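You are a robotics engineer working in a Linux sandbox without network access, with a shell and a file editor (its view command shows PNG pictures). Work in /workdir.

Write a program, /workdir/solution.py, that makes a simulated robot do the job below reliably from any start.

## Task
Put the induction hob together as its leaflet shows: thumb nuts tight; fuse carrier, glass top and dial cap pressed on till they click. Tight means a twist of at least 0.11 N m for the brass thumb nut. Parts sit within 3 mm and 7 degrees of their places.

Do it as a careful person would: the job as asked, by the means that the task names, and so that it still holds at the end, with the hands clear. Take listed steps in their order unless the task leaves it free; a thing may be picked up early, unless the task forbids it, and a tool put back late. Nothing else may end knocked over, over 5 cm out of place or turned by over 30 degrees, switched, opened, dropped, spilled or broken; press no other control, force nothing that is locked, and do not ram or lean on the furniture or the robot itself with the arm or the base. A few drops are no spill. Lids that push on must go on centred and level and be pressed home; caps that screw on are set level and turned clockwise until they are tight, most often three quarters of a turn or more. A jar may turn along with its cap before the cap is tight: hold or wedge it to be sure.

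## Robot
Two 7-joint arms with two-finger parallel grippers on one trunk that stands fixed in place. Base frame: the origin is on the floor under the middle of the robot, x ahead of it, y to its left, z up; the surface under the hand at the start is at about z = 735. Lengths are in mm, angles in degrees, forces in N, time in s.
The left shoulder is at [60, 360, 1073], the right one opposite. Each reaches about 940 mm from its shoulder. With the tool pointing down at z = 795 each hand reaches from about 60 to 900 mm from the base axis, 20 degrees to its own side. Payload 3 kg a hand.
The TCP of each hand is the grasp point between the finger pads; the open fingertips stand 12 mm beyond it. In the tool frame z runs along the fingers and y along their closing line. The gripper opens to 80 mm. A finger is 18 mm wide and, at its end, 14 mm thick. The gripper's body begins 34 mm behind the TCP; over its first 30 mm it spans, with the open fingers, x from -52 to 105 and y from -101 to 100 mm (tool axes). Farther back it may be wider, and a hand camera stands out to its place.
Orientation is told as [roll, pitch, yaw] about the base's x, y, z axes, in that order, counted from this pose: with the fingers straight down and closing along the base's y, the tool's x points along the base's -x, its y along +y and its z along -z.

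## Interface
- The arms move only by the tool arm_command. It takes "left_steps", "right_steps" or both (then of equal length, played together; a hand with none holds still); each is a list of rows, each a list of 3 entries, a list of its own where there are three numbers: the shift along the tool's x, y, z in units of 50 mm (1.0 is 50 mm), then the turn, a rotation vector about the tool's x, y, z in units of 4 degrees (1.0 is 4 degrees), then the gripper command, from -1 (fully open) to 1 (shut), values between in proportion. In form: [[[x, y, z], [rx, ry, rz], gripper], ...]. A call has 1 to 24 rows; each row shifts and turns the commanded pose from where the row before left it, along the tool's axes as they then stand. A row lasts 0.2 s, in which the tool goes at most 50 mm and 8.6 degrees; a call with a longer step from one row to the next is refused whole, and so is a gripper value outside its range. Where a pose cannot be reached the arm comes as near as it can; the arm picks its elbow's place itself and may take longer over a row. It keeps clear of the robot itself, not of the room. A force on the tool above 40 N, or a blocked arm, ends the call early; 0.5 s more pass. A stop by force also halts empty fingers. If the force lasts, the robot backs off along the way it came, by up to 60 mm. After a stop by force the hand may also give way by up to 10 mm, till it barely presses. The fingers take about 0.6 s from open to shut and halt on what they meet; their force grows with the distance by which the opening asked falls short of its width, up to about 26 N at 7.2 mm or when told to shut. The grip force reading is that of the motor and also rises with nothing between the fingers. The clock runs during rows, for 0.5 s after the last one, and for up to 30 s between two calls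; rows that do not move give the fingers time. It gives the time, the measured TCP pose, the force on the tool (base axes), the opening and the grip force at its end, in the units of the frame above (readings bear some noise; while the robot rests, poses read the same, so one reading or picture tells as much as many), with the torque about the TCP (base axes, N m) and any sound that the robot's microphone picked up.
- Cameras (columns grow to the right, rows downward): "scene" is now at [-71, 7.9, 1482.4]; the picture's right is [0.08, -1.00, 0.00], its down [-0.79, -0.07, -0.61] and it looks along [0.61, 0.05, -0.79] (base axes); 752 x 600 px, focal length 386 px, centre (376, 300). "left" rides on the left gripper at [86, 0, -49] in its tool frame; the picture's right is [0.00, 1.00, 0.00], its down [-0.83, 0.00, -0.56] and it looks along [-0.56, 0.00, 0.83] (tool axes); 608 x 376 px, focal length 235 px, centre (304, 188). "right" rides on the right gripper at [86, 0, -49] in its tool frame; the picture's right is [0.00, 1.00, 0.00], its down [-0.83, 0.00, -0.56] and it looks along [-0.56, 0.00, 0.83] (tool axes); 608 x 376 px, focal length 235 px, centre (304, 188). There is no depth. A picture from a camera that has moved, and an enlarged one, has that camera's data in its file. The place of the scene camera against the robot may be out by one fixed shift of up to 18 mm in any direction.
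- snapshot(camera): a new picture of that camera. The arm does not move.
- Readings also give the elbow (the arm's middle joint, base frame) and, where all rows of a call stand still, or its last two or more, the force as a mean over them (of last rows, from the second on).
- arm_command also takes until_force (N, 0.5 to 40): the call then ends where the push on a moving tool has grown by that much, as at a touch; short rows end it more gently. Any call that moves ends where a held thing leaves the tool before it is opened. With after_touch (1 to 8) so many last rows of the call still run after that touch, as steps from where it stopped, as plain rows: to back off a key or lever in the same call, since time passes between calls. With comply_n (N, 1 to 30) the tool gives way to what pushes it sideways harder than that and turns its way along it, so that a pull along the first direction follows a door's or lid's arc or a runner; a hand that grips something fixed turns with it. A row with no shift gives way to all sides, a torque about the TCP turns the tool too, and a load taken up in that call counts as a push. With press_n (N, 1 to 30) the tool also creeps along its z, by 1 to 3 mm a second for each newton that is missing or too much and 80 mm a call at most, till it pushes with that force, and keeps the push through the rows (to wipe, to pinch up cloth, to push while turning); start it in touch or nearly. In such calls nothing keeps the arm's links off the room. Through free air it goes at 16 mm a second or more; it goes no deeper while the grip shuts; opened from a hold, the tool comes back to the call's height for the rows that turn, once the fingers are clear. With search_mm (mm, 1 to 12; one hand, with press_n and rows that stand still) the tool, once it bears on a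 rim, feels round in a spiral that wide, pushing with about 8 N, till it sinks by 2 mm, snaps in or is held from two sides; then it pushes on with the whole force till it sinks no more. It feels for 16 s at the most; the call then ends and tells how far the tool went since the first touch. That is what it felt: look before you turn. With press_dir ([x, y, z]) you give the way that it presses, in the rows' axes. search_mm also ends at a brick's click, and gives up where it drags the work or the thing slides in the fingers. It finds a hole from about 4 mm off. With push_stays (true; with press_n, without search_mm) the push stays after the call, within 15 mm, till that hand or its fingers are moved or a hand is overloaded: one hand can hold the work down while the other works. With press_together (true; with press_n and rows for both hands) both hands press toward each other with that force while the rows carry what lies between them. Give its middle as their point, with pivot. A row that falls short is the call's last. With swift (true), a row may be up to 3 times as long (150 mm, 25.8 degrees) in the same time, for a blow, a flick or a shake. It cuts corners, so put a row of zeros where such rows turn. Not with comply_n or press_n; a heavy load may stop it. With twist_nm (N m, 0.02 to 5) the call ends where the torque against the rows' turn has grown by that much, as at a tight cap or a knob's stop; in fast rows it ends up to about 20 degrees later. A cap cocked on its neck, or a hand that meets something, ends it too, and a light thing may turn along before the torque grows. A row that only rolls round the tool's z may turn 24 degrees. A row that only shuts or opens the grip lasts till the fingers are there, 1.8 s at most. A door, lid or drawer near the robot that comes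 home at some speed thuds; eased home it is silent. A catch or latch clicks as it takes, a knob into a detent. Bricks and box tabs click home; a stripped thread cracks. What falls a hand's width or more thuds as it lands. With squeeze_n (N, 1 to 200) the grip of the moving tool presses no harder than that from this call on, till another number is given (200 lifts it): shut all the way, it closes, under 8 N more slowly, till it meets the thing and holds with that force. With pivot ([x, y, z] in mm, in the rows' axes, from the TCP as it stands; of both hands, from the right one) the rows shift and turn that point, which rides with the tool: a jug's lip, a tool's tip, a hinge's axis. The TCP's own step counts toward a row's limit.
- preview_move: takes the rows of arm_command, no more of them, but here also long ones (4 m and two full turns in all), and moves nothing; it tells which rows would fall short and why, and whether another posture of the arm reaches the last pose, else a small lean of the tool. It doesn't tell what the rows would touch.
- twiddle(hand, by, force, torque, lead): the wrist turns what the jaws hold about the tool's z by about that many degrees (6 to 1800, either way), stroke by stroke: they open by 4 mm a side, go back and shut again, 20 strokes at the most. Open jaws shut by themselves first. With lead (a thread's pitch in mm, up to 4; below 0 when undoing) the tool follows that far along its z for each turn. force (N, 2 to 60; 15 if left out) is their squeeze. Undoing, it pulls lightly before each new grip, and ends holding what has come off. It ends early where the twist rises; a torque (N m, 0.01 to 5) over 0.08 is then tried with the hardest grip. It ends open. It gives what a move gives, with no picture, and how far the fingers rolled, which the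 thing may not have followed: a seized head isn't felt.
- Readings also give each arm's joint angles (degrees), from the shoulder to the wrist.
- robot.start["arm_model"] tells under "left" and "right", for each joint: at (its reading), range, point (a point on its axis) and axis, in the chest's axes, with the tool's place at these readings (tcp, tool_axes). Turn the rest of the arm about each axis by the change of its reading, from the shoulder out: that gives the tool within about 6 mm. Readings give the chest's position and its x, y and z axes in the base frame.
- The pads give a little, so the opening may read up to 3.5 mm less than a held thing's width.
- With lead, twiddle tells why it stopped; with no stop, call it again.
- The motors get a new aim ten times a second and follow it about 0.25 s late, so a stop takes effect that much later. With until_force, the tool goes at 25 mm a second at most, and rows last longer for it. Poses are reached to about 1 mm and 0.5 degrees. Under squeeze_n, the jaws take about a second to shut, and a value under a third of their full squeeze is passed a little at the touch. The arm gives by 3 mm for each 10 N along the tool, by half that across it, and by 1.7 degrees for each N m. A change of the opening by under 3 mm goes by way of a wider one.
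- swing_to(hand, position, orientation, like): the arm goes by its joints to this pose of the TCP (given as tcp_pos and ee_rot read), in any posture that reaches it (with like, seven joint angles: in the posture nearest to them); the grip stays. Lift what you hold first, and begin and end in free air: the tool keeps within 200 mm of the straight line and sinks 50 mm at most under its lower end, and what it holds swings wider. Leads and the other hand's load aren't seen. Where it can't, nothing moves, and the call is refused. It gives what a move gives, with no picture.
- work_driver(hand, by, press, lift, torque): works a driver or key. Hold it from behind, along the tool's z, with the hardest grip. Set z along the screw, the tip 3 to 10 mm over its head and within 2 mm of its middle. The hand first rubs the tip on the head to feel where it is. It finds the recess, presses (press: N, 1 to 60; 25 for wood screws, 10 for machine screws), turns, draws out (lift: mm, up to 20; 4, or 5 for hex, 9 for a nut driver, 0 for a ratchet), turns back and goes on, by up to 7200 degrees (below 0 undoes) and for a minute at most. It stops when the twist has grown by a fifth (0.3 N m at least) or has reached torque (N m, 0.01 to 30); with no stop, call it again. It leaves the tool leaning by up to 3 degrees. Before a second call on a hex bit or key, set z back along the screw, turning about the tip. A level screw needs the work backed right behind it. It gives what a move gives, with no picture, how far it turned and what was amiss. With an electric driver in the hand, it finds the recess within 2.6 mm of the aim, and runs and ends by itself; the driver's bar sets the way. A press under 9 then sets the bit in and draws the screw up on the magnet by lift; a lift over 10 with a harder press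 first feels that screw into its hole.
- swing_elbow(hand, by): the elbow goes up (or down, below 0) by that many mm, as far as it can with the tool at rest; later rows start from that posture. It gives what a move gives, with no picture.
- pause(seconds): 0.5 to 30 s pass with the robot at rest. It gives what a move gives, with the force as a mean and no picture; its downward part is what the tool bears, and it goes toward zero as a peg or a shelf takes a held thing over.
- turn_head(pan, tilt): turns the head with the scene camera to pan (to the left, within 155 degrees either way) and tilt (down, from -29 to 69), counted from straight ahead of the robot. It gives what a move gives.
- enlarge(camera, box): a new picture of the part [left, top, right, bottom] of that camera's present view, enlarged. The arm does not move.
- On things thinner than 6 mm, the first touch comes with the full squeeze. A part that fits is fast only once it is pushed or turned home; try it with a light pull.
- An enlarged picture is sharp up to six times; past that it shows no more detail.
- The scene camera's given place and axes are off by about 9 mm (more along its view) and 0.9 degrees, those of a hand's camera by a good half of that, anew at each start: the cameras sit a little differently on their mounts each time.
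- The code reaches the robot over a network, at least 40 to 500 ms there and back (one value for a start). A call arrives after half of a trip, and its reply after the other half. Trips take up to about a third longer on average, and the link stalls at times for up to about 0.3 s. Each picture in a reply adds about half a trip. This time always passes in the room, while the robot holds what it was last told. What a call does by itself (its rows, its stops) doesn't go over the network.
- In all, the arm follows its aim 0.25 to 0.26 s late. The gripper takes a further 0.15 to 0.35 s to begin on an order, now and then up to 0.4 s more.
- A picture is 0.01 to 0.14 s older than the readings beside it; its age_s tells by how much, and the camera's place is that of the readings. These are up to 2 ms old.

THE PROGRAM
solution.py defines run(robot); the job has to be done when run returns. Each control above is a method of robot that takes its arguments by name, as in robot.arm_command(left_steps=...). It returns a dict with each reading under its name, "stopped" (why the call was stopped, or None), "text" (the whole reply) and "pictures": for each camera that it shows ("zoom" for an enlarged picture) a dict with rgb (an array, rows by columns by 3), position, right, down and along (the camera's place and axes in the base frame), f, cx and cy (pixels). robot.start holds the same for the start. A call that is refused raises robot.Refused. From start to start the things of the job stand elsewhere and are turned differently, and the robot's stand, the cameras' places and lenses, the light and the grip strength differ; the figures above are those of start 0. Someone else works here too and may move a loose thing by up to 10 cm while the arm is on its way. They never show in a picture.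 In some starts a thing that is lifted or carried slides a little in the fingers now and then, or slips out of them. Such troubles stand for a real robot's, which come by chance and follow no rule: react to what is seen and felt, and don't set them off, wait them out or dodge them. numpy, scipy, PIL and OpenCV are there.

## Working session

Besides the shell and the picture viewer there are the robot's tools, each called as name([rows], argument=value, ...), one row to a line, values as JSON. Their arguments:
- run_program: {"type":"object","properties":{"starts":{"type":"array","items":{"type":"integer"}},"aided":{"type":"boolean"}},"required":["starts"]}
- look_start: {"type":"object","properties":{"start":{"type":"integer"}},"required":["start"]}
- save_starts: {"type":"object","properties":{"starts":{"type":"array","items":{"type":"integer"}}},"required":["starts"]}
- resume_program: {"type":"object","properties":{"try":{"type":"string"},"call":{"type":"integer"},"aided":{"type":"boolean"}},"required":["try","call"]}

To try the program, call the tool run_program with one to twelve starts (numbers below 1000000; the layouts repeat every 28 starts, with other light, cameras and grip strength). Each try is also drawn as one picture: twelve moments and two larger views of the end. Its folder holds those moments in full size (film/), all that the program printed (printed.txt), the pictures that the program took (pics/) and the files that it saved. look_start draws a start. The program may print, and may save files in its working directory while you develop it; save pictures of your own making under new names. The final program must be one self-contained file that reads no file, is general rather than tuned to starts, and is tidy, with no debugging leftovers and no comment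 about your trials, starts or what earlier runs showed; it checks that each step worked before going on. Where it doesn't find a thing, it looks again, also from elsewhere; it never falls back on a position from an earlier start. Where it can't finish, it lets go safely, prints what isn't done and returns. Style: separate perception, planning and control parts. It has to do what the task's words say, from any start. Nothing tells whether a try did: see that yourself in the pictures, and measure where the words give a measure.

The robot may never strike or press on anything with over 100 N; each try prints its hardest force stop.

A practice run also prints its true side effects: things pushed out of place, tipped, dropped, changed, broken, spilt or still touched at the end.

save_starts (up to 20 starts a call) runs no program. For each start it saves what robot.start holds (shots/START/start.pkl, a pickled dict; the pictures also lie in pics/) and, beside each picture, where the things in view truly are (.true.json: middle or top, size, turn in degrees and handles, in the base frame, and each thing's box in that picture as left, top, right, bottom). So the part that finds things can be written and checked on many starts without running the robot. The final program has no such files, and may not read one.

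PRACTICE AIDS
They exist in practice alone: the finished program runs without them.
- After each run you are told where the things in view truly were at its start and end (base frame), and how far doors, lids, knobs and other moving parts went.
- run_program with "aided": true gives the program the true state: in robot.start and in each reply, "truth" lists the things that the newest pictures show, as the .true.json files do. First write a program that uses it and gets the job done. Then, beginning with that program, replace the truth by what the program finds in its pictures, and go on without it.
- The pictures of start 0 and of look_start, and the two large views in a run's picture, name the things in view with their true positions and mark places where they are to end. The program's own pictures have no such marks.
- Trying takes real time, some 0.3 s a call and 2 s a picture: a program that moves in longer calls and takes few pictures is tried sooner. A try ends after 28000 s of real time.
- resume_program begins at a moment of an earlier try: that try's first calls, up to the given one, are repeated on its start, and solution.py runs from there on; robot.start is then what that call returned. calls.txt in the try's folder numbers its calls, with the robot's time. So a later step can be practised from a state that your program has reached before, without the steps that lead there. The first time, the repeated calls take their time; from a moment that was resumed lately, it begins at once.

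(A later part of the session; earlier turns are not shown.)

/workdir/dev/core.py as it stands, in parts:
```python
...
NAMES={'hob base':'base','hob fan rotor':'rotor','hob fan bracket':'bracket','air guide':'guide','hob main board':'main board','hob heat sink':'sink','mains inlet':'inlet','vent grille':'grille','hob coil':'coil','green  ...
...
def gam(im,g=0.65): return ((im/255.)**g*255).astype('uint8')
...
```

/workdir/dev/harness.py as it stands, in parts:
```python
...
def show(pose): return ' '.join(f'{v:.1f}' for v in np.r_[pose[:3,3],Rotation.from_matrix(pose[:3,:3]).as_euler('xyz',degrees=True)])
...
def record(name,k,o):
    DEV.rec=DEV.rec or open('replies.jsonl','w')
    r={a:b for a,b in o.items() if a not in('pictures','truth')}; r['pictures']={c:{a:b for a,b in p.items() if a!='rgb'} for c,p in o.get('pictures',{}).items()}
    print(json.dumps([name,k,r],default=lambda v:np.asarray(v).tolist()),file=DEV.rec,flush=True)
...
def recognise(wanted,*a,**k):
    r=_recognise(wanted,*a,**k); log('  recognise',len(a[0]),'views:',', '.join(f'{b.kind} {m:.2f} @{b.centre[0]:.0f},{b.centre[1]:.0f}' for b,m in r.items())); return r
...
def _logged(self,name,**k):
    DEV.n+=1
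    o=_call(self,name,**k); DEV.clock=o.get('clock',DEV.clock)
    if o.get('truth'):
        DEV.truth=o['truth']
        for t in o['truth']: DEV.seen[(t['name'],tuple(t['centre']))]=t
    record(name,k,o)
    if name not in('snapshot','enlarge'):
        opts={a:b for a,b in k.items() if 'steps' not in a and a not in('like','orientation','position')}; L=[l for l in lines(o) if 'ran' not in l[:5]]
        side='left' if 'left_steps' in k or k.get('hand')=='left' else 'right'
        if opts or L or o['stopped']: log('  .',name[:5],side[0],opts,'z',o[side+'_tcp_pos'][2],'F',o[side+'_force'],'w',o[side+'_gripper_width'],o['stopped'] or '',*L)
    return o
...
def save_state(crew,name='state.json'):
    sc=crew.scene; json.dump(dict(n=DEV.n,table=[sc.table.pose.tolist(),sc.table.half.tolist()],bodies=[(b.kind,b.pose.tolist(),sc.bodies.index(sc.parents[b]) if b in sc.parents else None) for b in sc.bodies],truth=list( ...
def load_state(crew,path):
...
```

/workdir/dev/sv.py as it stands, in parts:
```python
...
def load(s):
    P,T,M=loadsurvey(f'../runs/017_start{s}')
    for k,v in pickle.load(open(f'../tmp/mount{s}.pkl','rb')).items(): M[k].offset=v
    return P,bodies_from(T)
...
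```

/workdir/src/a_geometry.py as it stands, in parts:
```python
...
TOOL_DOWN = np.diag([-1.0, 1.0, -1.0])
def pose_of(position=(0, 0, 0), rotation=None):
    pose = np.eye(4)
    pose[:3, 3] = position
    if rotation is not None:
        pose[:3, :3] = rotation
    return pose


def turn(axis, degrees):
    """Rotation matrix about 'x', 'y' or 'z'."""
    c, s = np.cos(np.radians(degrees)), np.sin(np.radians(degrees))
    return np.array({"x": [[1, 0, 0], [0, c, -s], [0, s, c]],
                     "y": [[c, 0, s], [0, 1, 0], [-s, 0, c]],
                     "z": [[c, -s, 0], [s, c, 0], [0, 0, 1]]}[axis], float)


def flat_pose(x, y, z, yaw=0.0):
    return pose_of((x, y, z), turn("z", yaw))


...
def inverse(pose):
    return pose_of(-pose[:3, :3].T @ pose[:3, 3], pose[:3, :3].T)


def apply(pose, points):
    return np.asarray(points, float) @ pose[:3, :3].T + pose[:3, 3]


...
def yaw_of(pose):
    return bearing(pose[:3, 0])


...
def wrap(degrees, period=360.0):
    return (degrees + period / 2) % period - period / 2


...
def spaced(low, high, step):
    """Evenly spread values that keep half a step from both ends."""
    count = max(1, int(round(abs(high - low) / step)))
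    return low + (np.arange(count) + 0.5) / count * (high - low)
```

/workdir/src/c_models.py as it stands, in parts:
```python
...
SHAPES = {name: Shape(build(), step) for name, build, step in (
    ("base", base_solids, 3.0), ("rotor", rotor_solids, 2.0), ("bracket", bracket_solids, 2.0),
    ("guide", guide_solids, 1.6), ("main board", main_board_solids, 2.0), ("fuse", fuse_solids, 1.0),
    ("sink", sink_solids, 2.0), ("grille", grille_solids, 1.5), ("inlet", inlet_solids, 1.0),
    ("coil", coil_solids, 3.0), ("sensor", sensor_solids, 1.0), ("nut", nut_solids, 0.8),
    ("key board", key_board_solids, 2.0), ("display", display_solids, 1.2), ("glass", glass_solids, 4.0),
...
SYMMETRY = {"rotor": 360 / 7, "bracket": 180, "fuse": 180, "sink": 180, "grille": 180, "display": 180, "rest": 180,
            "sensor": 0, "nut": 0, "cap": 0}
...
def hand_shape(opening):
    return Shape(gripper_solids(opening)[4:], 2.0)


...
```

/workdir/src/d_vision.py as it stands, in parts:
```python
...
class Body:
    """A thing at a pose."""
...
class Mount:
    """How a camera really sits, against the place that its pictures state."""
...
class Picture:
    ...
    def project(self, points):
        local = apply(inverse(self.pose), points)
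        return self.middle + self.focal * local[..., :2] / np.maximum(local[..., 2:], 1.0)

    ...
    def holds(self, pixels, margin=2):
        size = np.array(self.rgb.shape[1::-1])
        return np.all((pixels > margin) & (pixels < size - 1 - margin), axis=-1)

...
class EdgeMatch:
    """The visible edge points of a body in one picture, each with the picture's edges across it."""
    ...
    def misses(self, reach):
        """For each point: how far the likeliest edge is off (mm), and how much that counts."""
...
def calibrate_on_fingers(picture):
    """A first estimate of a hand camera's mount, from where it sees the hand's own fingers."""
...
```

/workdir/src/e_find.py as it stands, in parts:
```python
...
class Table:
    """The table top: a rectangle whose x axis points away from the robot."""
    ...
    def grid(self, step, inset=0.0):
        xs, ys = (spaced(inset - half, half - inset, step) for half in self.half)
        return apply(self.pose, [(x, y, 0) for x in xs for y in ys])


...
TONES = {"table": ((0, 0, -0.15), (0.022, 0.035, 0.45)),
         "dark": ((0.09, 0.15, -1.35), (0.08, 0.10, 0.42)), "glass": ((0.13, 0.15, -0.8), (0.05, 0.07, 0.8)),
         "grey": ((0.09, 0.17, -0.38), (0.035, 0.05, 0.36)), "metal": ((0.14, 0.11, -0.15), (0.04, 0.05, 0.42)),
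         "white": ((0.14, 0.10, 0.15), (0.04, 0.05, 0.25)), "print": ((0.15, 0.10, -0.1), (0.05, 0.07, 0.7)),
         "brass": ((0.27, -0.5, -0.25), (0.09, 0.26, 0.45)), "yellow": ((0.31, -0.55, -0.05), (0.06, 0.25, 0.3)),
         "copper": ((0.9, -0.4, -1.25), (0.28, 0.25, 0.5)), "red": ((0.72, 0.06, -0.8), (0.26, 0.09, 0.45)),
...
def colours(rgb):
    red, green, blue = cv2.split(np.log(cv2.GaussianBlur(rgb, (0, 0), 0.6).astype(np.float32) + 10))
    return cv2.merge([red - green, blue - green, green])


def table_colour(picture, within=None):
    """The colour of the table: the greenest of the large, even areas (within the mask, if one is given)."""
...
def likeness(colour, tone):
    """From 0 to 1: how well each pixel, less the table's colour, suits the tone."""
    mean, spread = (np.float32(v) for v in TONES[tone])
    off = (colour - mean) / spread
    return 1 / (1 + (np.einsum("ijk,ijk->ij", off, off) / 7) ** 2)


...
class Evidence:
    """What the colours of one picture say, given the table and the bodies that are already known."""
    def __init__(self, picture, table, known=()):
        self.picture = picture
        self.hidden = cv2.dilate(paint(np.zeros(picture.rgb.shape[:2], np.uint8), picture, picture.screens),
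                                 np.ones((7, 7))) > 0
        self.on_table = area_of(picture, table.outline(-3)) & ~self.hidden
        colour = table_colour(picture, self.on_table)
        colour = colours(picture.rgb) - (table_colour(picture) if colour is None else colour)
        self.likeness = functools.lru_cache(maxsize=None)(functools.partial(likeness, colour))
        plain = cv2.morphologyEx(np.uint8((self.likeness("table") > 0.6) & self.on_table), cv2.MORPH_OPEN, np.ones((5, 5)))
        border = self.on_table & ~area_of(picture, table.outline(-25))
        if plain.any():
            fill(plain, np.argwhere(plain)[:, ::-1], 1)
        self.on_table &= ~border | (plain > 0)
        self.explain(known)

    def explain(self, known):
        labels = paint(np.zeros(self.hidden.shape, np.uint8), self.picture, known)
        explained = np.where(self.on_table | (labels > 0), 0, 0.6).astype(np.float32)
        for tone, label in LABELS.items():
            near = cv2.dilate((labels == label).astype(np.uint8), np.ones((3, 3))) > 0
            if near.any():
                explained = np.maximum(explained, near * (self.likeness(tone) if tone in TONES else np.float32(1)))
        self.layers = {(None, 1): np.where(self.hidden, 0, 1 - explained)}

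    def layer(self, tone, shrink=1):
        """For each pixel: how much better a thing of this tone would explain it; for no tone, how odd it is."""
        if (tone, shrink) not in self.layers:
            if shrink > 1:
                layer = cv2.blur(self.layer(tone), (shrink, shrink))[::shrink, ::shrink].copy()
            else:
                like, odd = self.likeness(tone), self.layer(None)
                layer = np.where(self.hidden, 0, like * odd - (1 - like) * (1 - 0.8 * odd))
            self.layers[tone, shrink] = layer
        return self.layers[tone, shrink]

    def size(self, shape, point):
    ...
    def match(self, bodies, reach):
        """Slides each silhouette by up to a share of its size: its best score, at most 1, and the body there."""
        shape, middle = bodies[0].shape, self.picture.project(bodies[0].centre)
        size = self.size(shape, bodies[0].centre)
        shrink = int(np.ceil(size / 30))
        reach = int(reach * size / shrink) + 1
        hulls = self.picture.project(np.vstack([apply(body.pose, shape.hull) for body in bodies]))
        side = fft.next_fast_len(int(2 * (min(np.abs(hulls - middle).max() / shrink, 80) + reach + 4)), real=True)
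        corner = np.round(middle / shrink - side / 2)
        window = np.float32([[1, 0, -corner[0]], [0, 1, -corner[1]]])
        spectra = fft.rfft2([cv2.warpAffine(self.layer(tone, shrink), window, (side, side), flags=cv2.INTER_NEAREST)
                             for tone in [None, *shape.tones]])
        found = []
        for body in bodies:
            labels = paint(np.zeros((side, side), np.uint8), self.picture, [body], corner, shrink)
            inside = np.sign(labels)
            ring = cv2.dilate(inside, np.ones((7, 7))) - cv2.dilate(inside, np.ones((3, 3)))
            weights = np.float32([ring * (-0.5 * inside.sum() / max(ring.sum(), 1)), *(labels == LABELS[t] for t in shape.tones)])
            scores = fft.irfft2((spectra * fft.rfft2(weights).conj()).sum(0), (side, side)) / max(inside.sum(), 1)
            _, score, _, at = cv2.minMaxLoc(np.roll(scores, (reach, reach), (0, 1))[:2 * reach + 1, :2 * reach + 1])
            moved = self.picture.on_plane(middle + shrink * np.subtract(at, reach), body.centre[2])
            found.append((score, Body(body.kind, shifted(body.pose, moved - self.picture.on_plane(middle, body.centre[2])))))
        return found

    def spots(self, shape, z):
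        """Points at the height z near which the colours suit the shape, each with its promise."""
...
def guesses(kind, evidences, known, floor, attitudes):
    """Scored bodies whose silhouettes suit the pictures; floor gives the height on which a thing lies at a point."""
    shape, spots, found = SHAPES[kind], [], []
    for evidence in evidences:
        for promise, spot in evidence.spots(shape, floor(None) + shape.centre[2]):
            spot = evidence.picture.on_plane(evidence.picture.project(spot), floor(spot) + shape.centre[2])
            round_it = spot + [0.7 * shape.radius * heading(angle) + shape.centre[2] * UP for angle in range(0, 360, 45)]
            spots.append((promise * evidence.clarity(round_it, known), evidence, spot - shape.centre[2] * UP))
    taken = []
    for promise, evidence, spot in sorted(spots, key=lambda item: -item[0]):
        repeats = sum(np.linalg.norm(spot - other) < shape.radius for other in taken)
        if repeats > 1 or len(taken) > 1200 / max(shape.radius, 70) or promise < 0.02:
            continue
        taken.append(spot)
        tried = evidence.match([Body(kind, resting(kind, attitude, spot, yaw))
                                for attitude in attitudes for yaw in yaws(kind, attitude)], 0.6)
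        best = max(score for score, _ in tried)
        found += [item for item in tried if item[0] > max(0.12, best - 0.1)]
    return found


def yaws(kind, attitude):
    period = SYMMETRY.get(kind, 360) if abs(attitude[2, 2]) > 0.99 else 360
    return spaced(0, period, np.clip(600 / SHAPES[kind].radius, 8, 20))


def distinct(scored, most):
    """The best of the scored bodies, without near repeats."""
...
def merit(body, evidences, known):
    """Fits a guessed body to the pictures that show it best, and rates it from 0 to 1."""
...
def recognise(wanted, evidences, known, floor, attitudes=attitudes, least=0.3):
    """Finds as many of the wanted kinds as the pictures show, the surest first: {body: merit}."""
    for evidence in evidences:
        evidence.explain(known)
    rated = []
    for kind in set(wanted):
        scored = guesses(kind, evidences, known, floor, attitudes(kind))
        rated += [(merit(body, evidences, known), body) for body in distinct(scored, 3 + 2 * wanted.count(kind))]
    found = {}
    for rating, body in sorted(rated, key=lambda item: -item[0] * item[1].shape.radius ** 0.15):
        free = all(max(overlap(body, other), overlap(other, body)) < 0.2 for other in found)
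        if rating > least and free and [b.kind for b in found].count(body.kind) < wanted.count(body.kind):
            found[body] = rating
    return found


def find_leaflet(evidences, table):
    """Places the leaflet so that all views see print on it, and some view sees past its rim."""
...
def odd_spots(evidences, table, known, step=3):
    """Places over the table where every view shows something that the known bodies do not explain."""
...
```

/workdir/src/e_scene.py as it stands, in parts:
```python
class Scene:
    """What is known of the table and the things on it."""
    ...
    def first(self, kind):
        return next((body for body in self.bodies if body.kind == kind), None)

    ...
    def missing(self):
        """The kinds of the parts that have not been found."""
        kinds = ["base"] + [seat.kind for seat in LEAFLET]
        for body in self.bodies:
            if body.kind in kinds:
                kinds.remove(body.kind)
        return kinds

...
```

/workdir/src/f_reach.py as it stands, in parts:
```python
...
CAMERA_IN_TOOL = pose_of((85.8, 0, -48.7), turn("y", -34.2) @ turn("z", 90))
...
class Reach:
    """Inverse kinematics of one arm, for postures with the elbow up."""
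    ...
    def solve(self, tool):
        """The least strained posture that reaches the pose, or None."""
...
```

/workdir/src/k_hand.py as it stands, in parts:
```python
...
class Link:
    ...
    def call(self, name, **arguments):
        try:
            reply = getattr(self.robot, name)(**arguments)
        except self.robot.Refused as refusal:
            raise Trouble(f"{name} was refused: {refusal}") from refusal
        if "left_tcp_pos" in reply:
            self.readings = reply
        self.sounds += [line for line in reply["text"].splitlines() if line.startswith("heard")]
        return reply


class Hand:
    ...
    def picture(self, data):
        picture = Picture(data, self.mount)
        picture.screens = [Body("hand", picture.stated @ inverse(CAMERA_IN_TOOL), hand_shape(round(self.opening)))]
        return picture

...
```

```bash
cd /workdir; for s in 6 8; do tail -3 runs/019_start$s/printed.txt | cut -c1-300; tail -2 runs/019_start$s/log.txt | cut -c1-200; done; dmesg 2>/dev/null | tail -3 | cut -c1-200
cat > dev/chk.py <<'E'
exec(open('/workdir/dev/core.py').read())
for f in sys.argv[1:]:
    if not os.path.exists(f): continue
    d=json.load(open(f)); out=[]; B=[Body(k,np.array(p)) for k,p,_ in d['bodies']]
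    for b in B:
        T=[t for t in d['truth'] if NAMES.get(t['name'])==b.kind]
        if not T: continue
        t=min(T,key=lambda t:np.linalg.norm(np.subtract(t['centre'],b.centre))); e=np.linalg.norm((b.centre-t['centre'])); y=wrap(yaw_of(b.pose)-t['yaw'],SYMMETRY.get(b.kind,360) or 1)
        if e>4.5 or abs(y)>6: out.append(f'{b.kind} {e:.0f}mm {y:.0f}deg')
    sc=Scene(None); sc.bodies=B; G=inverse(sc.first('glass').pose)
    hid=[f"{NAMES.get(t['name'])}{apply(G,t['centre'])[:2].round()}" for t in d['truth'] if NAMES.get(t['name']) in sc.missing()+['rack'] and not any(b.kind==NAMES.get(t['name']) and np.linalg.norm(b.centre-t['centre'])<15 for b in B)]
    print(f.split('/')[1],'missing',sc.missing(),*hid,'| off:',*out)
E
python3 dev/chk.py runs/019_start{0..11}/s_survey.json; grep -h -A8 Traceback runs/019_start*/log.txt | cut -c1-200
```

```text
[37 80s]   recognise 6 views: rack 0.84 @598,-25, key board 0.81 @754,-225, coil 0.65 @860,194, main board 0.66 @666,-82
[37 80s]   recognise 6 views: guide 0.81 @865,-129, sink 0.78 @692,-273, display 0.78 @819,-95, bracket 0.64 @590,457, nut 0.82 @423,280, cap 0.75 @477,351, sensor 0.76 @482,-113, fuse 0.68 @623,-203,
[43 86s]   recognise 6 views: key board 0.81 @810,-179, coil 0.64 @927,264, main board 0.62 @732,-54, rack 0.48 @668,47
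[43 86s]   recognise 6 views: guide 0.67 @845,49, bracket 0.59 @635,500, fuse 0.65 @582,-62, cap 0.64 @469,332, nut 0.63 @535,416, grille 0.40 @863,-51, inlet 0.41 @364,216, sink 0.38 @710,91
019_start0 missing ['sensor', 'nut'] | off: coil 5mm -0deg sink 8mm 0deg
019_start1 missing ['grille', 'display'] grille[-13. 437.] display[ -2. 158.] | off: glass 10mm 2deg key board 7mm 0deg main board 5mm 1deg coil 7mm 0deg guide 9mm 0deg bracket 5mm 2deg sensor 7mm 0deg inlet 5mm 2deg nut 5mm -0deg nut 6mm -0deg
019_start2 missing ['grille', 'nut'] grille[-117.  405.] nut[-143.  -88.] | off: cap 305mm -0deg
019_start3 missing ['grille', 'nut'] grille[-93. 317.] | off: sink 7mm -0deg
019_start4 missing ['nut'] | off:
019_start5 missing ['sensor', 'nut', 'nut'] sensor[ 52. 170.] nut[155. -32.] | off:
019_start7 missing ['grille', 'nut'] grille[-115.  348.] nut[-130. -109.] | off:
019_start10 missing ['inlet'] | off:
019_start11 missing [] | off:
```

View /workdir/runs/019_start3/film.png

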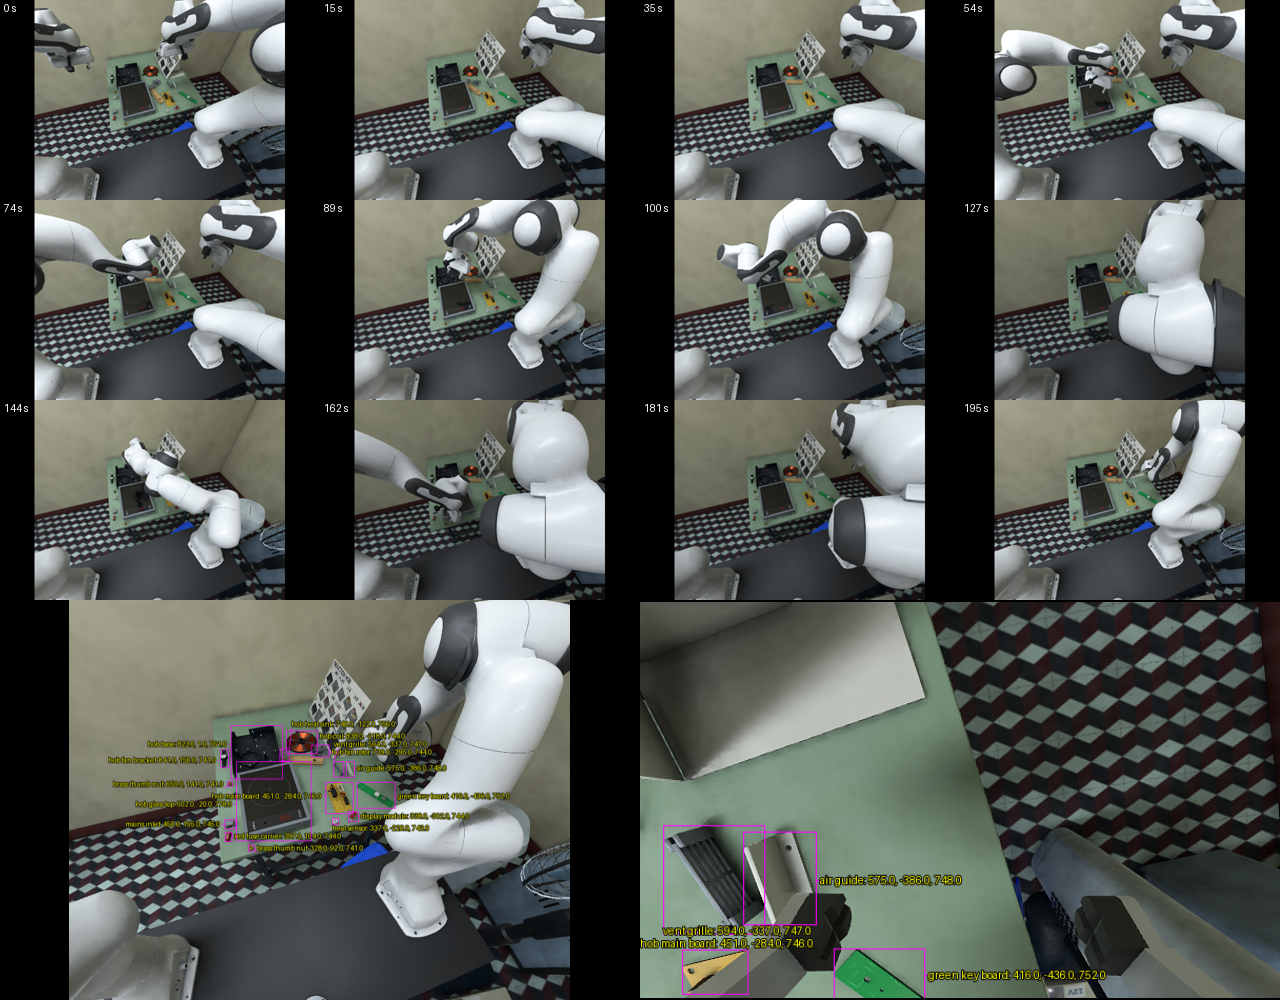

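```bash
cd /workdir; cat > dev/rp.py <<'E'
exec(open('/workdir/dev/core.py').read())
def records(run):
    files=sorted(glob.glob(f'/workdir/runs/{run}/pics/*.png'),key=lambda f:int(os.path.basename(f).split('_')[0])); first=[f for f in files if os.path.basename(f).startswith('000_')]; files=[f for f in files if f not in first]; out=[]
    for line in open(f'/workdir/runs/{run}/replies.jsonl'):
        try: name,k,r=json.loads(line)
        except Exception: break
        for c,p in r['pictures'].items():
            if name=='start': p['file']=f'/workdir/runs/{run}/pics/000_{c}.png'
            elif files: p['file']=files.pop(0)
        out.append((name,k,r))
    return out
def withrgb(p): return dict(p,rgb=cv2.imread(p['file'])[...,::-1].copy())
class Run:
    def __init__(self,run,state='s_survey.json'):
        self.R=records(run); self.start=self.R[0][2]; self.mounts={c:Mount() for c in('left','right','scene')}; self.shots=[]; rd=self.start; f=f'/workdir/runs/{run}/{state}'
        for n,(name,k,r) in enumerate(self.R):
            if 'left_tcp_pos' in r: rd=r
            if name in('snapshot','enlarge') and 'file' in list(r['pictures'].values())[0]: self.shots.append((n,name,k['camera'],list(r['pictures'].values())[0],rd))
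        if os.path.exists(f):
            self.state=d=json.load(open(f)); self.scene=sc=Scene(Table(*map(np.array,d['table']))); sc.bodies=[Body(k,np.array(p)) for k,p,_ in d['bodies']]
            sc.parents={b:sc.bodies[r[2]] for b,r in zip(sc.bodies,d['bodies']) if r[2] is not None}
            for c,h in zip(('left','right'),d['hands']): self.mounts[c].offset=np.array(h[0])
            self.truth=d['truth']
        self.reaches=[Reach(s,self.start['arm_model'][s],self.start['chest position']) for s in('left','right')] if 'arm_model' in self.start else None
    def pic(self,n):
        _,name,c,p,rd=next(s for s in self.shots if s[0]==n); q=Picture(withrgb(p),self.mounts[c]); q.n=n; q.cam=c
        if c!='scene': q.screens=[Body('hand',q.stated@inverse(CAMERA_IN_TOOL),hand_shape(round(rd[c+'_gripper_width'])))]
        return q
    def snaps(self): return [s[0] for s in self.shots if s[1]=='snapshot']
    def zooms(self): return [s[0] for s in self.shots if s[1]=='enlarge']
    def true(self,kind): return [t for t in self.truth if NAMES.get(t['name'])==kind]
def draw(pic,bodies,others=None):
    im=gam(pic.rgb[...,::-1],.7).copy()
    for b in bodies:
        m=EdgeMatch(b,pic,bodies if others is None else others,1.0)
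        if len(m.pixels):
            for q,o in zip(m.pixels,m.misses(.7)[1]>.14): cv2.circle(im,(int(q[0]*16),int(q[1]*16)),9,(255,255,0) if o else (255,0,255),-1,cv2.LINE_AA,4)
    cv2.putText(im,str(getattr(pic,'n','')),(4,16),0,.55,(0,255,255),1); return im
E
for s in 1 2 5 9; do echo == $s; cut -c1-330 runs/019_start$s/log.txt | grep -v '^\[.*\. ' | tail -12; done; ls runs/019_start9
```

```text
== 1
[15 24s]   recognise 4 views: glass 0.43 @499,-29
[15 24s]   recognise 4 views: base 0.52 @834,0
[33 76s]   recognise 4 views: rack 0.73 @512,-182, key board 0.68 @444,-347, main board 0.62 @454,-272, coil 0.50 @841,-212
[33 76s]   recognise 4 views: guide 0.73 @604,-479, bracket 0.66 @870,168, sink 0.71 @336,-238, sensor 0.80 @635,-360, fuse 0.59 @374,-169, rotor 0.48 @678,-260, inlet 0.50 @351,144, display 0.46 @510,-182, nut 0.41 @697,-137, grille 0.31 @679,-272, nut 0.37 @538,157, nut 0.33 @625,147, cap 0.30 @471,144
[36 109s]   recognise 1 views: rotor 0.59 @674,-262
[40 117s]   recognise 1 views: inlet 0.86 @353,149
[44 125s]   recognise 1 views: nut 0.84 @694,-134
[48 134s]   recognise 1 views: nut 0.94 @543,157, nut 0.89 @630,146, cap 0.59 @476,144
[54 145s]   recognise 1 views: 
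[58 152s]   recognise 1 views: 
[61 156s]   recognise 1 views: 
[61 156s] missing ['grille', 'display'] table 734.7912488237363 ['-15.4 -7.8 3.6 -0.5 0.5 -2.0', '-1.3 -0.6 6.8 -1.2 -0.4 -0.5'] cpu 57.844832628
== 2
[37 78s]   recognise 4 views: sink 0.78 @430,-774, guide 0.73 @631,-636, sensor 0.78 @368,-485, display 0.69 @340,-595, cap 0.70 @788,-124, nut 0.66 @486,-114, rotor 0.52 @667,-531, nut 0.63 @611,-154, fuse 0.58 @421,-147, grille 0.50 @618,-726
[40 100s]   recognise 1 views: rotor 0.50 @667,-530
[43 103s]   recognise 1 views: 
[47 109s]   recognise 1 views: 
[51 113s]   recognise 1 views: inlet 0.88 @549,-140
[54 117s]   recognise 1 views: 
[58 125s]   recognise 1 views: bracket 0.64 @789,-122
[61 159s]   recognise 1 views: 
[64 162s]   recognise 1 views: 
[67 167s]   recognise 1 views: 
[70 172s]   recognise 1 views: 
[70 172s] missing ['grille', 'nut'] table 735.2717079609956 ['-1.9 -0.2 -5.8 0.2 -0.1 -0.3', '-1.2 -1.2 -0.7 -0.2 0.5 0.2'] cpu 63.794064032
== 5
[45 138s]   recognise 1 views: rotor 0.37 @774,34
[48 143s]   recognise 1 views: 
[54 159s]   recognise 1 views: inlet 0.85 @331,117
[57 165s]   recognise 1 views: 
[60 170s]   recognise 1 views: 
[63 175s]   recognise 1 views: 
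[66 181s]   recognise 1 views: 
[71 194s]   recognise 1 views: grille 0.64 @861,-114
[76 207s]   recognise 1 views: 
[79 218s]   recognise 1 views: 
[82 224s]   recognise 1 views: 
[82 224s] missing ['sensor', 'nut', 'nut'] table 734.2509866213237 ['-4.4 1.6 6.5 -0.1 -0.1 0.4', '-2.0 -5.3 -0.6 0.3 0.1 0.1'] cpu 62.041990041
== 9
[37 84s]   recognise 6 views: guide 0.87 @617,-349, sensor 0.92 @498,-480, bracket 0.70 @776,108, nut 0.80 @886,131, fuse 0.71 @573,-469, nut 0.76 @640,111, rotor 0.58 @662,-264, sink 0.59 @517,-248, cap 0.62 @578,103, inlet 0.48 @280,-270, grille 0.25 @660,-276
[42 140s] 8, in swing
    self.link.call("swing_to", hand=self.side, position=(over[:3, 3] + self.bias).tolist(), orientation=angles.tolist(),
    ~~~~~~~~~~~~~~^^^^^^^^^^^^^^^^^^^^^^^^^^^^^^^^^^^^^^^^^^^^^^^^^^^^^^^^^^^^^^^^^^^^^^^^^^^^^^^^^^^^^^^^^^^^^^^^^^^^^^
                   like=(self.reach.solve(over) or posture).joints.tolist())
                   ^^^^^^^^^^^^^^^^^^^^^^^^^^^^^^^^^^^^^^^^^^^^^^^^^^^^^^^^^
  File "solution.py", line 1984, in _logged
    o=_call(self,name,**k); DEV.clock=o.get('clock',DEV.clock)
  File "solution.py", line 1526, in call
    raise Trouble(f"{name} was refused: {refusal}") from refusal
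<run_path>.Trouble: swing_to was refused: it found no way there; nothing moved

calls.txt
film
film.png
log.txt
pics
printed.txt
replies.jsonl
solution.py
```

```bash
cd /workdir; cat > tmp/x.py <<'E'
exec(open('/workdir/dev/rp.py').read())
R=Run('019_start1'); print([(s[0],s[1][0],s[2][0]) for s in R.shots])
B=[b for b in R.scene.bodies if b.kind in('glass','base')]
ims=[cv2.resize(draw(R.pic(n),B),None,fx=.7,fy=.7,interpolation=cv2.INTER_AREA) for n in R.snaps()[2:14]]
cv2.imwrite('tmp/a.jpg',grid(ims,3))
for c,n in (('left',2),('right',4)):
    p=R.pic(n); p.mount=Mount(); calibrate_on_fingers(p); print(c,show(p.mount.offset))
E
python3 tmp/x.py; grep -h 'swing\|reach\|block\|leant' runs/019_start*/log.txt | cut -c1-260 | head -20
```

```text
[(1, 's', 'l'), (2, 'e', 'l'), (3, 's', 'r'), (4, 'e', 'r'), (7, 's', 'l'), (9, 's', 'l'), (13, 's', 'r'), (15, 's', 'r'), (18, 's', 'l'), (20, 's', 'l'), (22, 's', 'l'), (24, 's', 'l'), (27, 's', 'r'), (29, 's', 'r'), (31, 's', 'r'), (33, 's', 'r'), (35, 's', 'r'), (36, 'e', 'r'), (39, 's', 'l'), (40, 'e', 'l'), (43, 's', 'r'), (44, 'e', 'r'), (47, 's', 'l'), (48, 'e', 'l'), (53, 's', 'r'), (54, 'e', 'r'), (57, 's', 'r'), (58, 'e', 'r'), (60, 's', 'r'), (61, 'e', 'r')]
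left [-7.77 -6.66 -2.46 -0.06 -0.91 -1.09]
right [-0.54  2.53  3.71 -0.7   0.11 -0.22]
[76 218s]   . arm_c r {} z 877.2 F [0.0, -0.2, 0.0] w 79.9  right hand out of reach, approached as far as the arm can: row 11 (row 11: joint 3, 7 at its end (1 is at the shoulder); short by 9.0 mm and 2.0 degrees)
[77 219s]   . arm_c r {} z 871.4 F [0.8, -0.8, -0.7] w 79.9  right hand out of reach, approached as far as the arm can: row 1 (row 1: joint 3, 7 at its end (1 is at the shoulder); short by 32.0 mm and 2.0 degrees)
[80 222s]   . arm_c r {} z 868.4 F [0.0, 0.6, -0.1] w 79.9  right hand out of reach, approached as far as the arm can: row 2 (row 2: joint 3, 7 at its end (1 is at the shoulder); short by 22.0 mm and 4.0 degrees)
[82 230s]   . swing r {'hand': 'right'} z 1104.8 F [-0.5, 0.5, -0.2] w 79.9 
[40 125s]   . arm_c l {} z 861.1 F [0.2, 0.0, 0.9] w 79.9  left hand out of reach, approached as far as the arm can: row 3 (row 3: the arm would meet the other arm; short by 19.0 mm and 1.0 degrees)
[41 140s]   . arm_c l {} z 1021.6 F [-0.1, 0.2, 0.3] w 79.9  left hand out of reach, approached as far as the arm can: row 4 (row 4: the arm would meet the other arm; short by 4.0 mm and 0.0 degrees)
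[42 140s] 8, in swing
    self.link.call("swing_to", hand=self.side, position=(over[:3, 3] + self.bias).tolist(), orientation=angles.tolist(),
                   like=(self.reach.solve(over) or posture).joints.tolist())
<run_path>.Trouble: swing_to was refused: it found no way there; nothing moved
```

View /workdir/tmp/a.jpg

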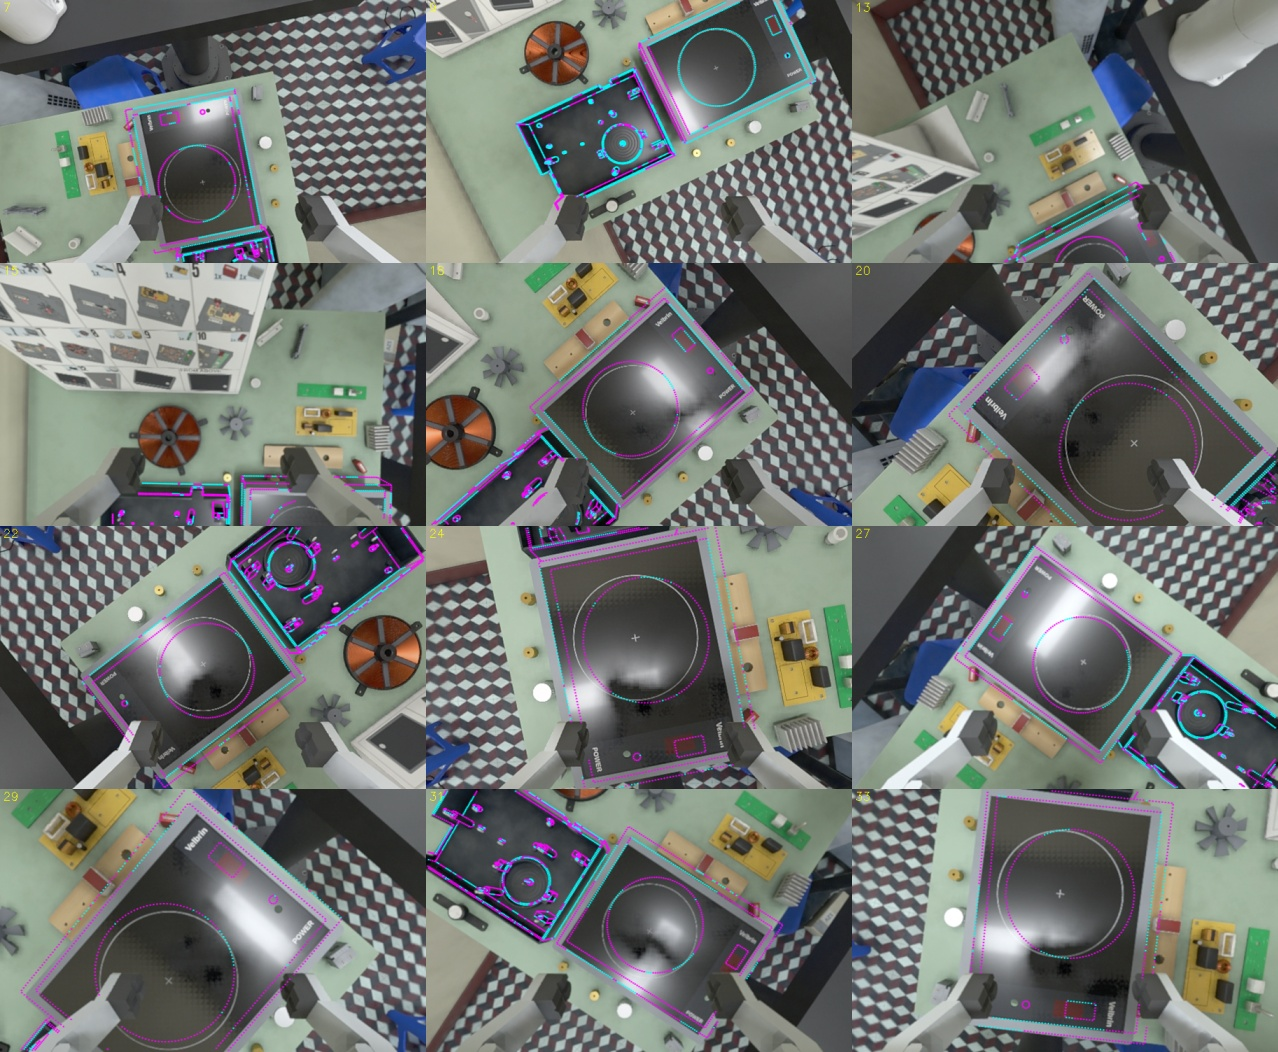

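```bash
cd /workdir; cat > tmp/x.py <<'E'
exec(open('/workdir/dev/rp.py').read())
ims=[]
for s,kinds in ((1,['grille','display']),(2,['grille']),(3,['grille']),(7,['grille']),(5,['sensor']),(0,['sink'])):
    R=Run(f'019_start{s}')
    for kind in kinds:
        c=np.array(R.true(kind)[-1]['centre']); best=None
        for n in R.zooms()[2:]:
            p=R.pic(n); u=p.project(c); d=np.linalg.norm(u-(304,188))
            if p.holds(u) and (best is None or d<best[0]): best=(d,p)
        if best is None:
            for n in R.snaps()[2:]:
                p=R.pic(n); u=p.project(c); d=np.linalg.norm(u-(304,188))
                if p.holds(u) and (best is None or d<best[0]): best=(d,p)
        p=best[1]; im=draw(p,[b for b in R.scene.bodies if b.kind==kind]); cv2.putText(im,f'{s} {kind}',(60,16),0,.55,(0,255,255),1); cv2.circle(im,tuple(int(v) for v in p.project(c)),3,(0,0,255),-1); ims.append(cv2.resize(im,None,fx=.7,fy=.7,interpolation=cv2.INTER_AREA))
cv2.imwrite('tmp/a.jpg',grid(ims,3))
E
python3 tmp/x.py
```

```text
(no output)
```

View /workdir/tmp/a.jpg

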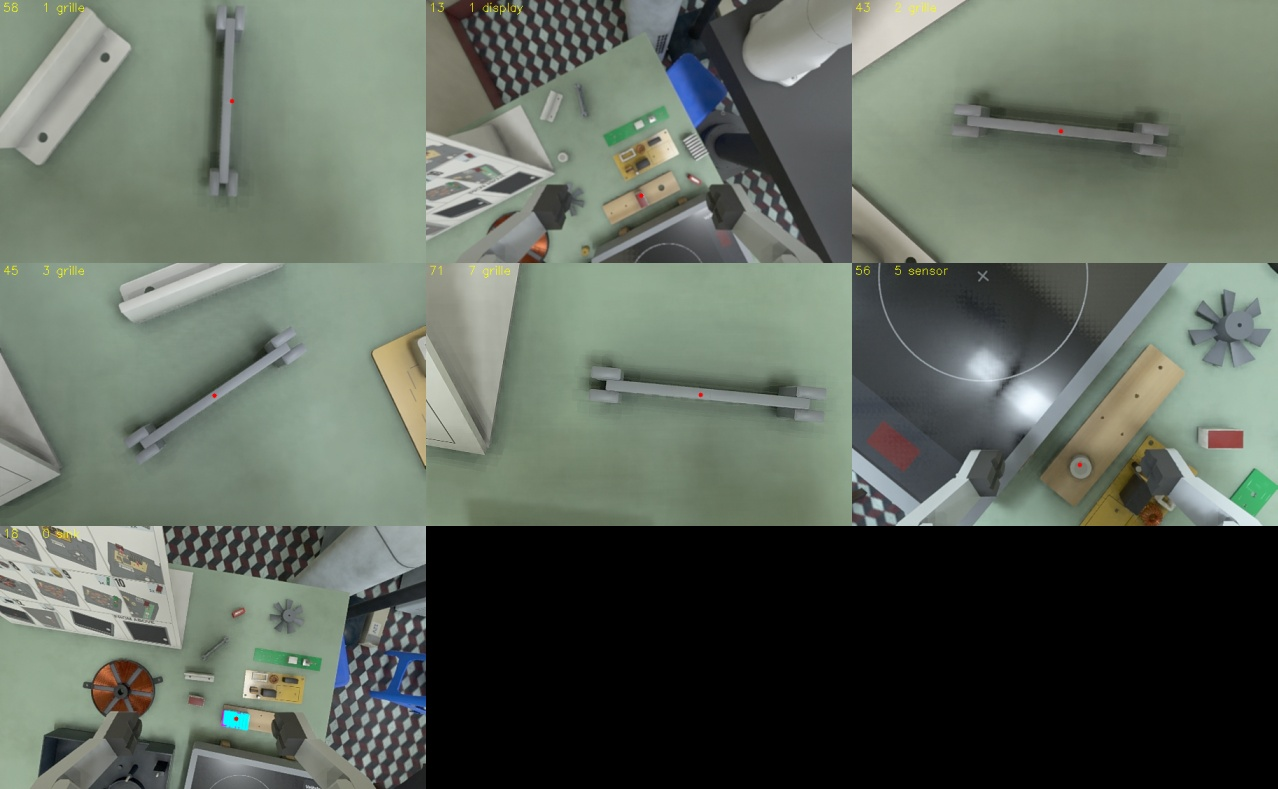

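```bash
cd /workdir; cat > tmp/x.py <<'E'
exec(open('/workdir/dev/rp.py').read())
for s,n in ((1,58),(2,43),(3,45),(7,71)):
    R=Run(f'019_start{s}'); sc=R.scene; p=R.pic(n); e=Evidence(p,sc.table,sc.bodies); t=R.true('grille')[-1]; c=np.array(t['centre'])
    print(s,[(round(float(a),2),np.round(b-c)[:2]) for a,b in e.spots(SHAPES['grille'],747)][:5])
    for dy in (0,4,7):
        b=Body('grille',flat_pose(*c[:2],735,t['yaw']+dy)); sc_,bb=e.match([b],.6)[0]; print('  ',dy,round(sc_,2),round(merit(bb,[e],sc.bodies),2),end='')
    print()
E
python3 tmp/x.py; cat > tmp/m.py <<'E'
import resource
exec(open('/workdir/dev/rp.py').read())
m=lambda:resource.getrusage(0).ru_maxrss//1024
print('import',m()); R=Run('019_start0'); P=[R.pic(n) for n in R.snaps()[2:16]]; [p.slopes for p in P]; print('pics',m()); sc=R.scene
E=[Evidence(p,sc.table) for p in P[:6]]; print('evid',m()); known=[b for b in sc.bodies if b.kind in('glass','base','leaflet')]; sc.bodies=known
t=time.process_time(); r=recognise(sc.missing(),E,known,sc.floor); print('rec',m(),time.process_time()-t); odd_spots(E,sc.table,known); print(m()); find_leaflet(E,sc.table); print('leaf',m())
E
OMP_NUM_THREADS=1 python3 tmp/m.py; free -m
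```

```text
1 [(0.19, array([ -5., -33.])), (0.18, array([ 9., 30.]))]
   0 0.55 0.67   4 0.42 0.67   7 0.16 0.23
2 [(0.18, array([20., 24.])), (0.18, array([-20., -23.]))]
   0 0.62 0.76   4 0.37 0.76   7 0.08 0.15
3 [(0.16, array([-33.,  -4.])), (0.18, array([32.,  4.]))]
   0 0.69 0.75   4 0.32 0.75   7 0.08 0.49
7 [(0.16, array([20., 21.])), (0.18, array([-23., -26.]))]
   0 0.63 0.74   4 0.32 0.74   7 0.05 0.15
import 87
pics 176
evid 212
rec 342 9.227411781999999
360
leaf 360
               total        used        free      shared  buff/cache   available
Mem:            3991         379        3478          13         364        3611
Swap:              0           0           0
```

```bash
cd /workdir; cat > tmp/x.py <<'E'
exec(open('/workdir/dev/rp.py').read())
for s in range(12):
    R=records(f'019_start{s}')
    J=np.array([[r[c+'_joint angles'] for c in('left','right')] for n,k,r in R if 'left_joint angles' in r])
    print(s,'max|q3|',np.abs(J[:,:,2]).max(0),'max|q5|',np.abs(J[:,:,4]).max(0),end=' ; ')
R=records('019_start4')
print()
for i,(n,k,r) in enumerate(R):
    if 58<i<84 and 'right_joint angles' in r: print(i,n[:3],np.round(r['right_tcp_pos']),np.round(r['right_ee_rot']),np.round(r['right_joint angles']))
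rc=Run('019_start0').reaches
for x,y,z in ((350,450,1125),(300,430,1400),(350,480,1350),(400,500,1400),(280,520,1350)):
    p=rc[0].solve(pose_of((x,y,z),turn('z',-90)@TOOL_DOWN)); print((x,y,z),p and (p.joints.round(),p.elbow.round(),round(p.slack)))
E
python3 tmp/x.py
```

```text
0 max|q3| [ 63.5 112.1] max|q5| [75.  86.6] ; 1 max|q3| [ 34.9 138.4] max|q5| [80.  82.3] ; 2 max|q3| [23.7 29.1] max|q5| [ 45.2 107.9] ; 3 max|q3| [ 45.7 122. ] max|q5| [79.8 99.8] ; 4 max|q3| [138.3 164.8] max|q5| [96.6 78.6] ; 5 max|q3| [71. 33.] max|q5| [86.7 78.8] ; 6 max|q3| [55.7 28.9] max|q5| [81.5 77.3] ; 7 max|q3| [139.   25.8] max|q5| [91.4 75.3] ; 8 max|q3| [67.7 22.6] max|q5| [84.1 62.5] ; 9 max|q3| [31.2 35.5] max|q5| [79.5 83.4] ; 10 max|q3| [137.7  28.2] max|q5| [98.6 57.1] ; 11 max|q3| [139.2  32.6] max|q5| [90.7 79.5] ; 
61 arm [ 349. -448. 1124.] [-0. -0. 90.] [ -51.  -54.   26.  151.   21.   80. -129.]
64 arm [ 349. -448. 1124.] [-0. -0. 90.] [ -51.  -54.   26.  151.   21.   80. -129.]
67 arm [ 349. -448. 1123.] [-0. -0. 90.] [ -51.  -54.   26.  151.   21.   80. -128.]
68 arm [ 349. -448. 1124.] [-0. -0. 90.] [ -51.  -54.   26.  151.   21.   80. -129.]
71 arm [ 349. -448. 1124.] [-0. -0. 90.] [ -51.  -54.   26.  151.   21.   80. -128.]
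72 arm [ 776. -104.  842.] [  0.  34. 137.] [-121.  -62.  134.   84.   10.   36. -108.]
73 arm [ 772. -101.  841.] [ -0.  34. 137.] [-121.  -62.  135.   85.   10.   35. -109.]
76 arm [ 786. -355.  877.] [  0.  33. 178.] [-160.  -39.  164.  106.   42.    5. -208.]
77 arm [ 786. -356.  871.] [  0.  33. 178.] [-161.  -40.  164.  105.   42.    5. -209.]
80 arm [ 794. -346.  868.] [  1.  34. 179.] [-161.  -42.  165.  104.   42.    4. -208.]
81 arm [ 794. -346. 1104.] [  1.  34. 179.] [-141.  -23.  138.  102.   23.   29. -191.]
82 swi [ 879. -255. 1105.] [  -0.   48. -173.] [   7.   32.    0.   88.    0.   12. -180.]
83 arm [ 880. -256.  826.] [   0.   48. -172.] [   7.   61.   -1.   82.   -6.  -11. -174.]
(350, 450, 1125) (array([ -17.,  -47.,   -0.,  152.,   -0.,   76., -107.]), array([-109.,  307., 1348.]), 22)
(300, 430, 1400) (array([ -16.,  -41.,    0.,  105.,    0.,  116., -106.]), array([ -81.,  319., 1365.]), 58)
(350, 480, 1350) (array([ -22.,  -37.,    0.,  111.,    0.,  105., -112.]), array([ -53.,  313., 1376.]), 62)
(400, 500, 1400) (array([ -22.,  -24.,    0.,   93.,    0.,  110., -112.]), array([  13.,  340., 1396.]), 69)
(280, 520, 1350) (array([ -36.,  -43.,    0.,  115.,   -0.,  108., -126.]), array([ -66.,  268., 1360.]), 56)
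```

```bash
cd /workdir
python3 - <<'E'
s=open('/workdir/src/e_find.py').read()
s=s.replace('''        self.likeness = functools.lru_cache(maxsize=None)(functools.partial(likeness, colour))
''','''        self.likeness = functools.lru_cache(maxsize=4)(functools.partial(likeness, colour))
''')
s=s.replace('''        self.layers = {(None, 1): np.where(self.hidden, 0, 1 - explained)}

    def layer(self, tone, shrink=1):
        """For each pixel: how much better a thing of this tone would explain it; for no tone, how odd it is."""
        if (tone, shrink) not in self.layers:
            if shrink > 1:
                layer = cv2.blur(self.layer(tone), (shrink, shrink))[::shrink, ::shrink].copy()
            else:
                like, odd = self.likeness(tone), self.layer(None)
                layer = np.where(self.hidden, 0, like * odd - (1 - like) * (1 - 0.8 * odd))
            self.layers[tone, shrink] = layer
        return self.layers[tone, shrink]
''','''        self.odd, self.layers = np.where(self.hidden, 0, 1 - explained), {}

    def layer(self, tone, shrink=1):
        """For each pixel: how much better a thing of this tone would explain it; for no tone, how odd it is."""
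        if (tone, shrink) not in self.layers:
            if shrink > 1:
                layer = cv2.blur(self.layer(tone), (shrink, shrink))[::shrink, ::shrink].copy()
            elif tone is None:
                layer = self.odd
            else:
                like = likeness(self.colour, tone)
                layer = np.where(self.hidden, 0, like * self.odd - (1 - like) * (1 - 0.8 * self.odd))
            self.layers[tone, shrink] = layer
        return self.layers[tone, shrink]
''')
s=s.replace('''        colour = colours(picture.rgb) - (table_colour(picture) if colour is None else colour)
        self.likeness = functools.lru_cache(maxsize=4)(functools.partial(likeness, colour))
        plain = cv2.morphologyEx(np.uint8((self.likeness("table") > 0.6) & self.on_table), cv2.MORPH_OPEN, np.ones((5, 5)))
''','''        self.colour = colours(picture.rgb) - (table.colours[picture.mount] if colour is None else colour)
        plain = cv2.morphologyEx(np.uint8((likeness(self.colour, "table") > 0.6) & self.on_table), cv2.MORPH_OPEN, np.ones((5, 5)))
''')
s=s.replace("near * (self.likeness(tone) if tone in TONES","near * (likeness(self.colour, tone) if tone in TONES")
s=s.replace('''        reach = int(reach * size / shrink) + 1
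''','''        reach = int(reach * shape.radius / np.sqrt(np.prod((shape.high - shape.low)[:2])) * size / shrink) + 1
''')
s=s.replace('"""Slides each silhouette by up to a share of its size:','"""Slides each silhouette by up to a share of its radius:')
s=s.replace("for yaw in yaws(kind, attitude)], 0.6)","for yaw in yaws(kind, attitude)], 0.9)")
s=s.replace('''    return spaced(0, period, np.clip(600 / SHAPES[kind].radius, 8, 20))
''','''    shape = SHAPES[kind]
    slender = np.divide(*np.sort((shape.high - shape.low)[:2]))
    return spaced(0, period, np.clip(min(600 / shape.radius, 36 * slender), 5.5, 20))
''')
s=s.replace('''        rated += [(merit(body, evidences, known), body) for body in distinct(scored, 3 + 2 * wanted.count(kind))]
''','''        rated += [(merit(body, evidences, known), body) for body in distinct(scored, 3 + 2 * wanted.count(kind))]
        for evidence in evidences:
            evidence.layers.clear()
''')
open('/workdir/src/e_find.py','w').write(s)
E
grep -n "table.colours\|table_colour" src/*.py
```

```text
src/e_find.py:47:def table_colour(picture, within=None):
src/e_find.py:74:        colour = table_colour(picture, area)
src/e_find.py:124:        colour = table_colour(picture, self.on_table)
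src/e_find.py:125:        self.colour = colours(picture.rgb) - (table.colours[picture.mount] if colour is None else colour)
```

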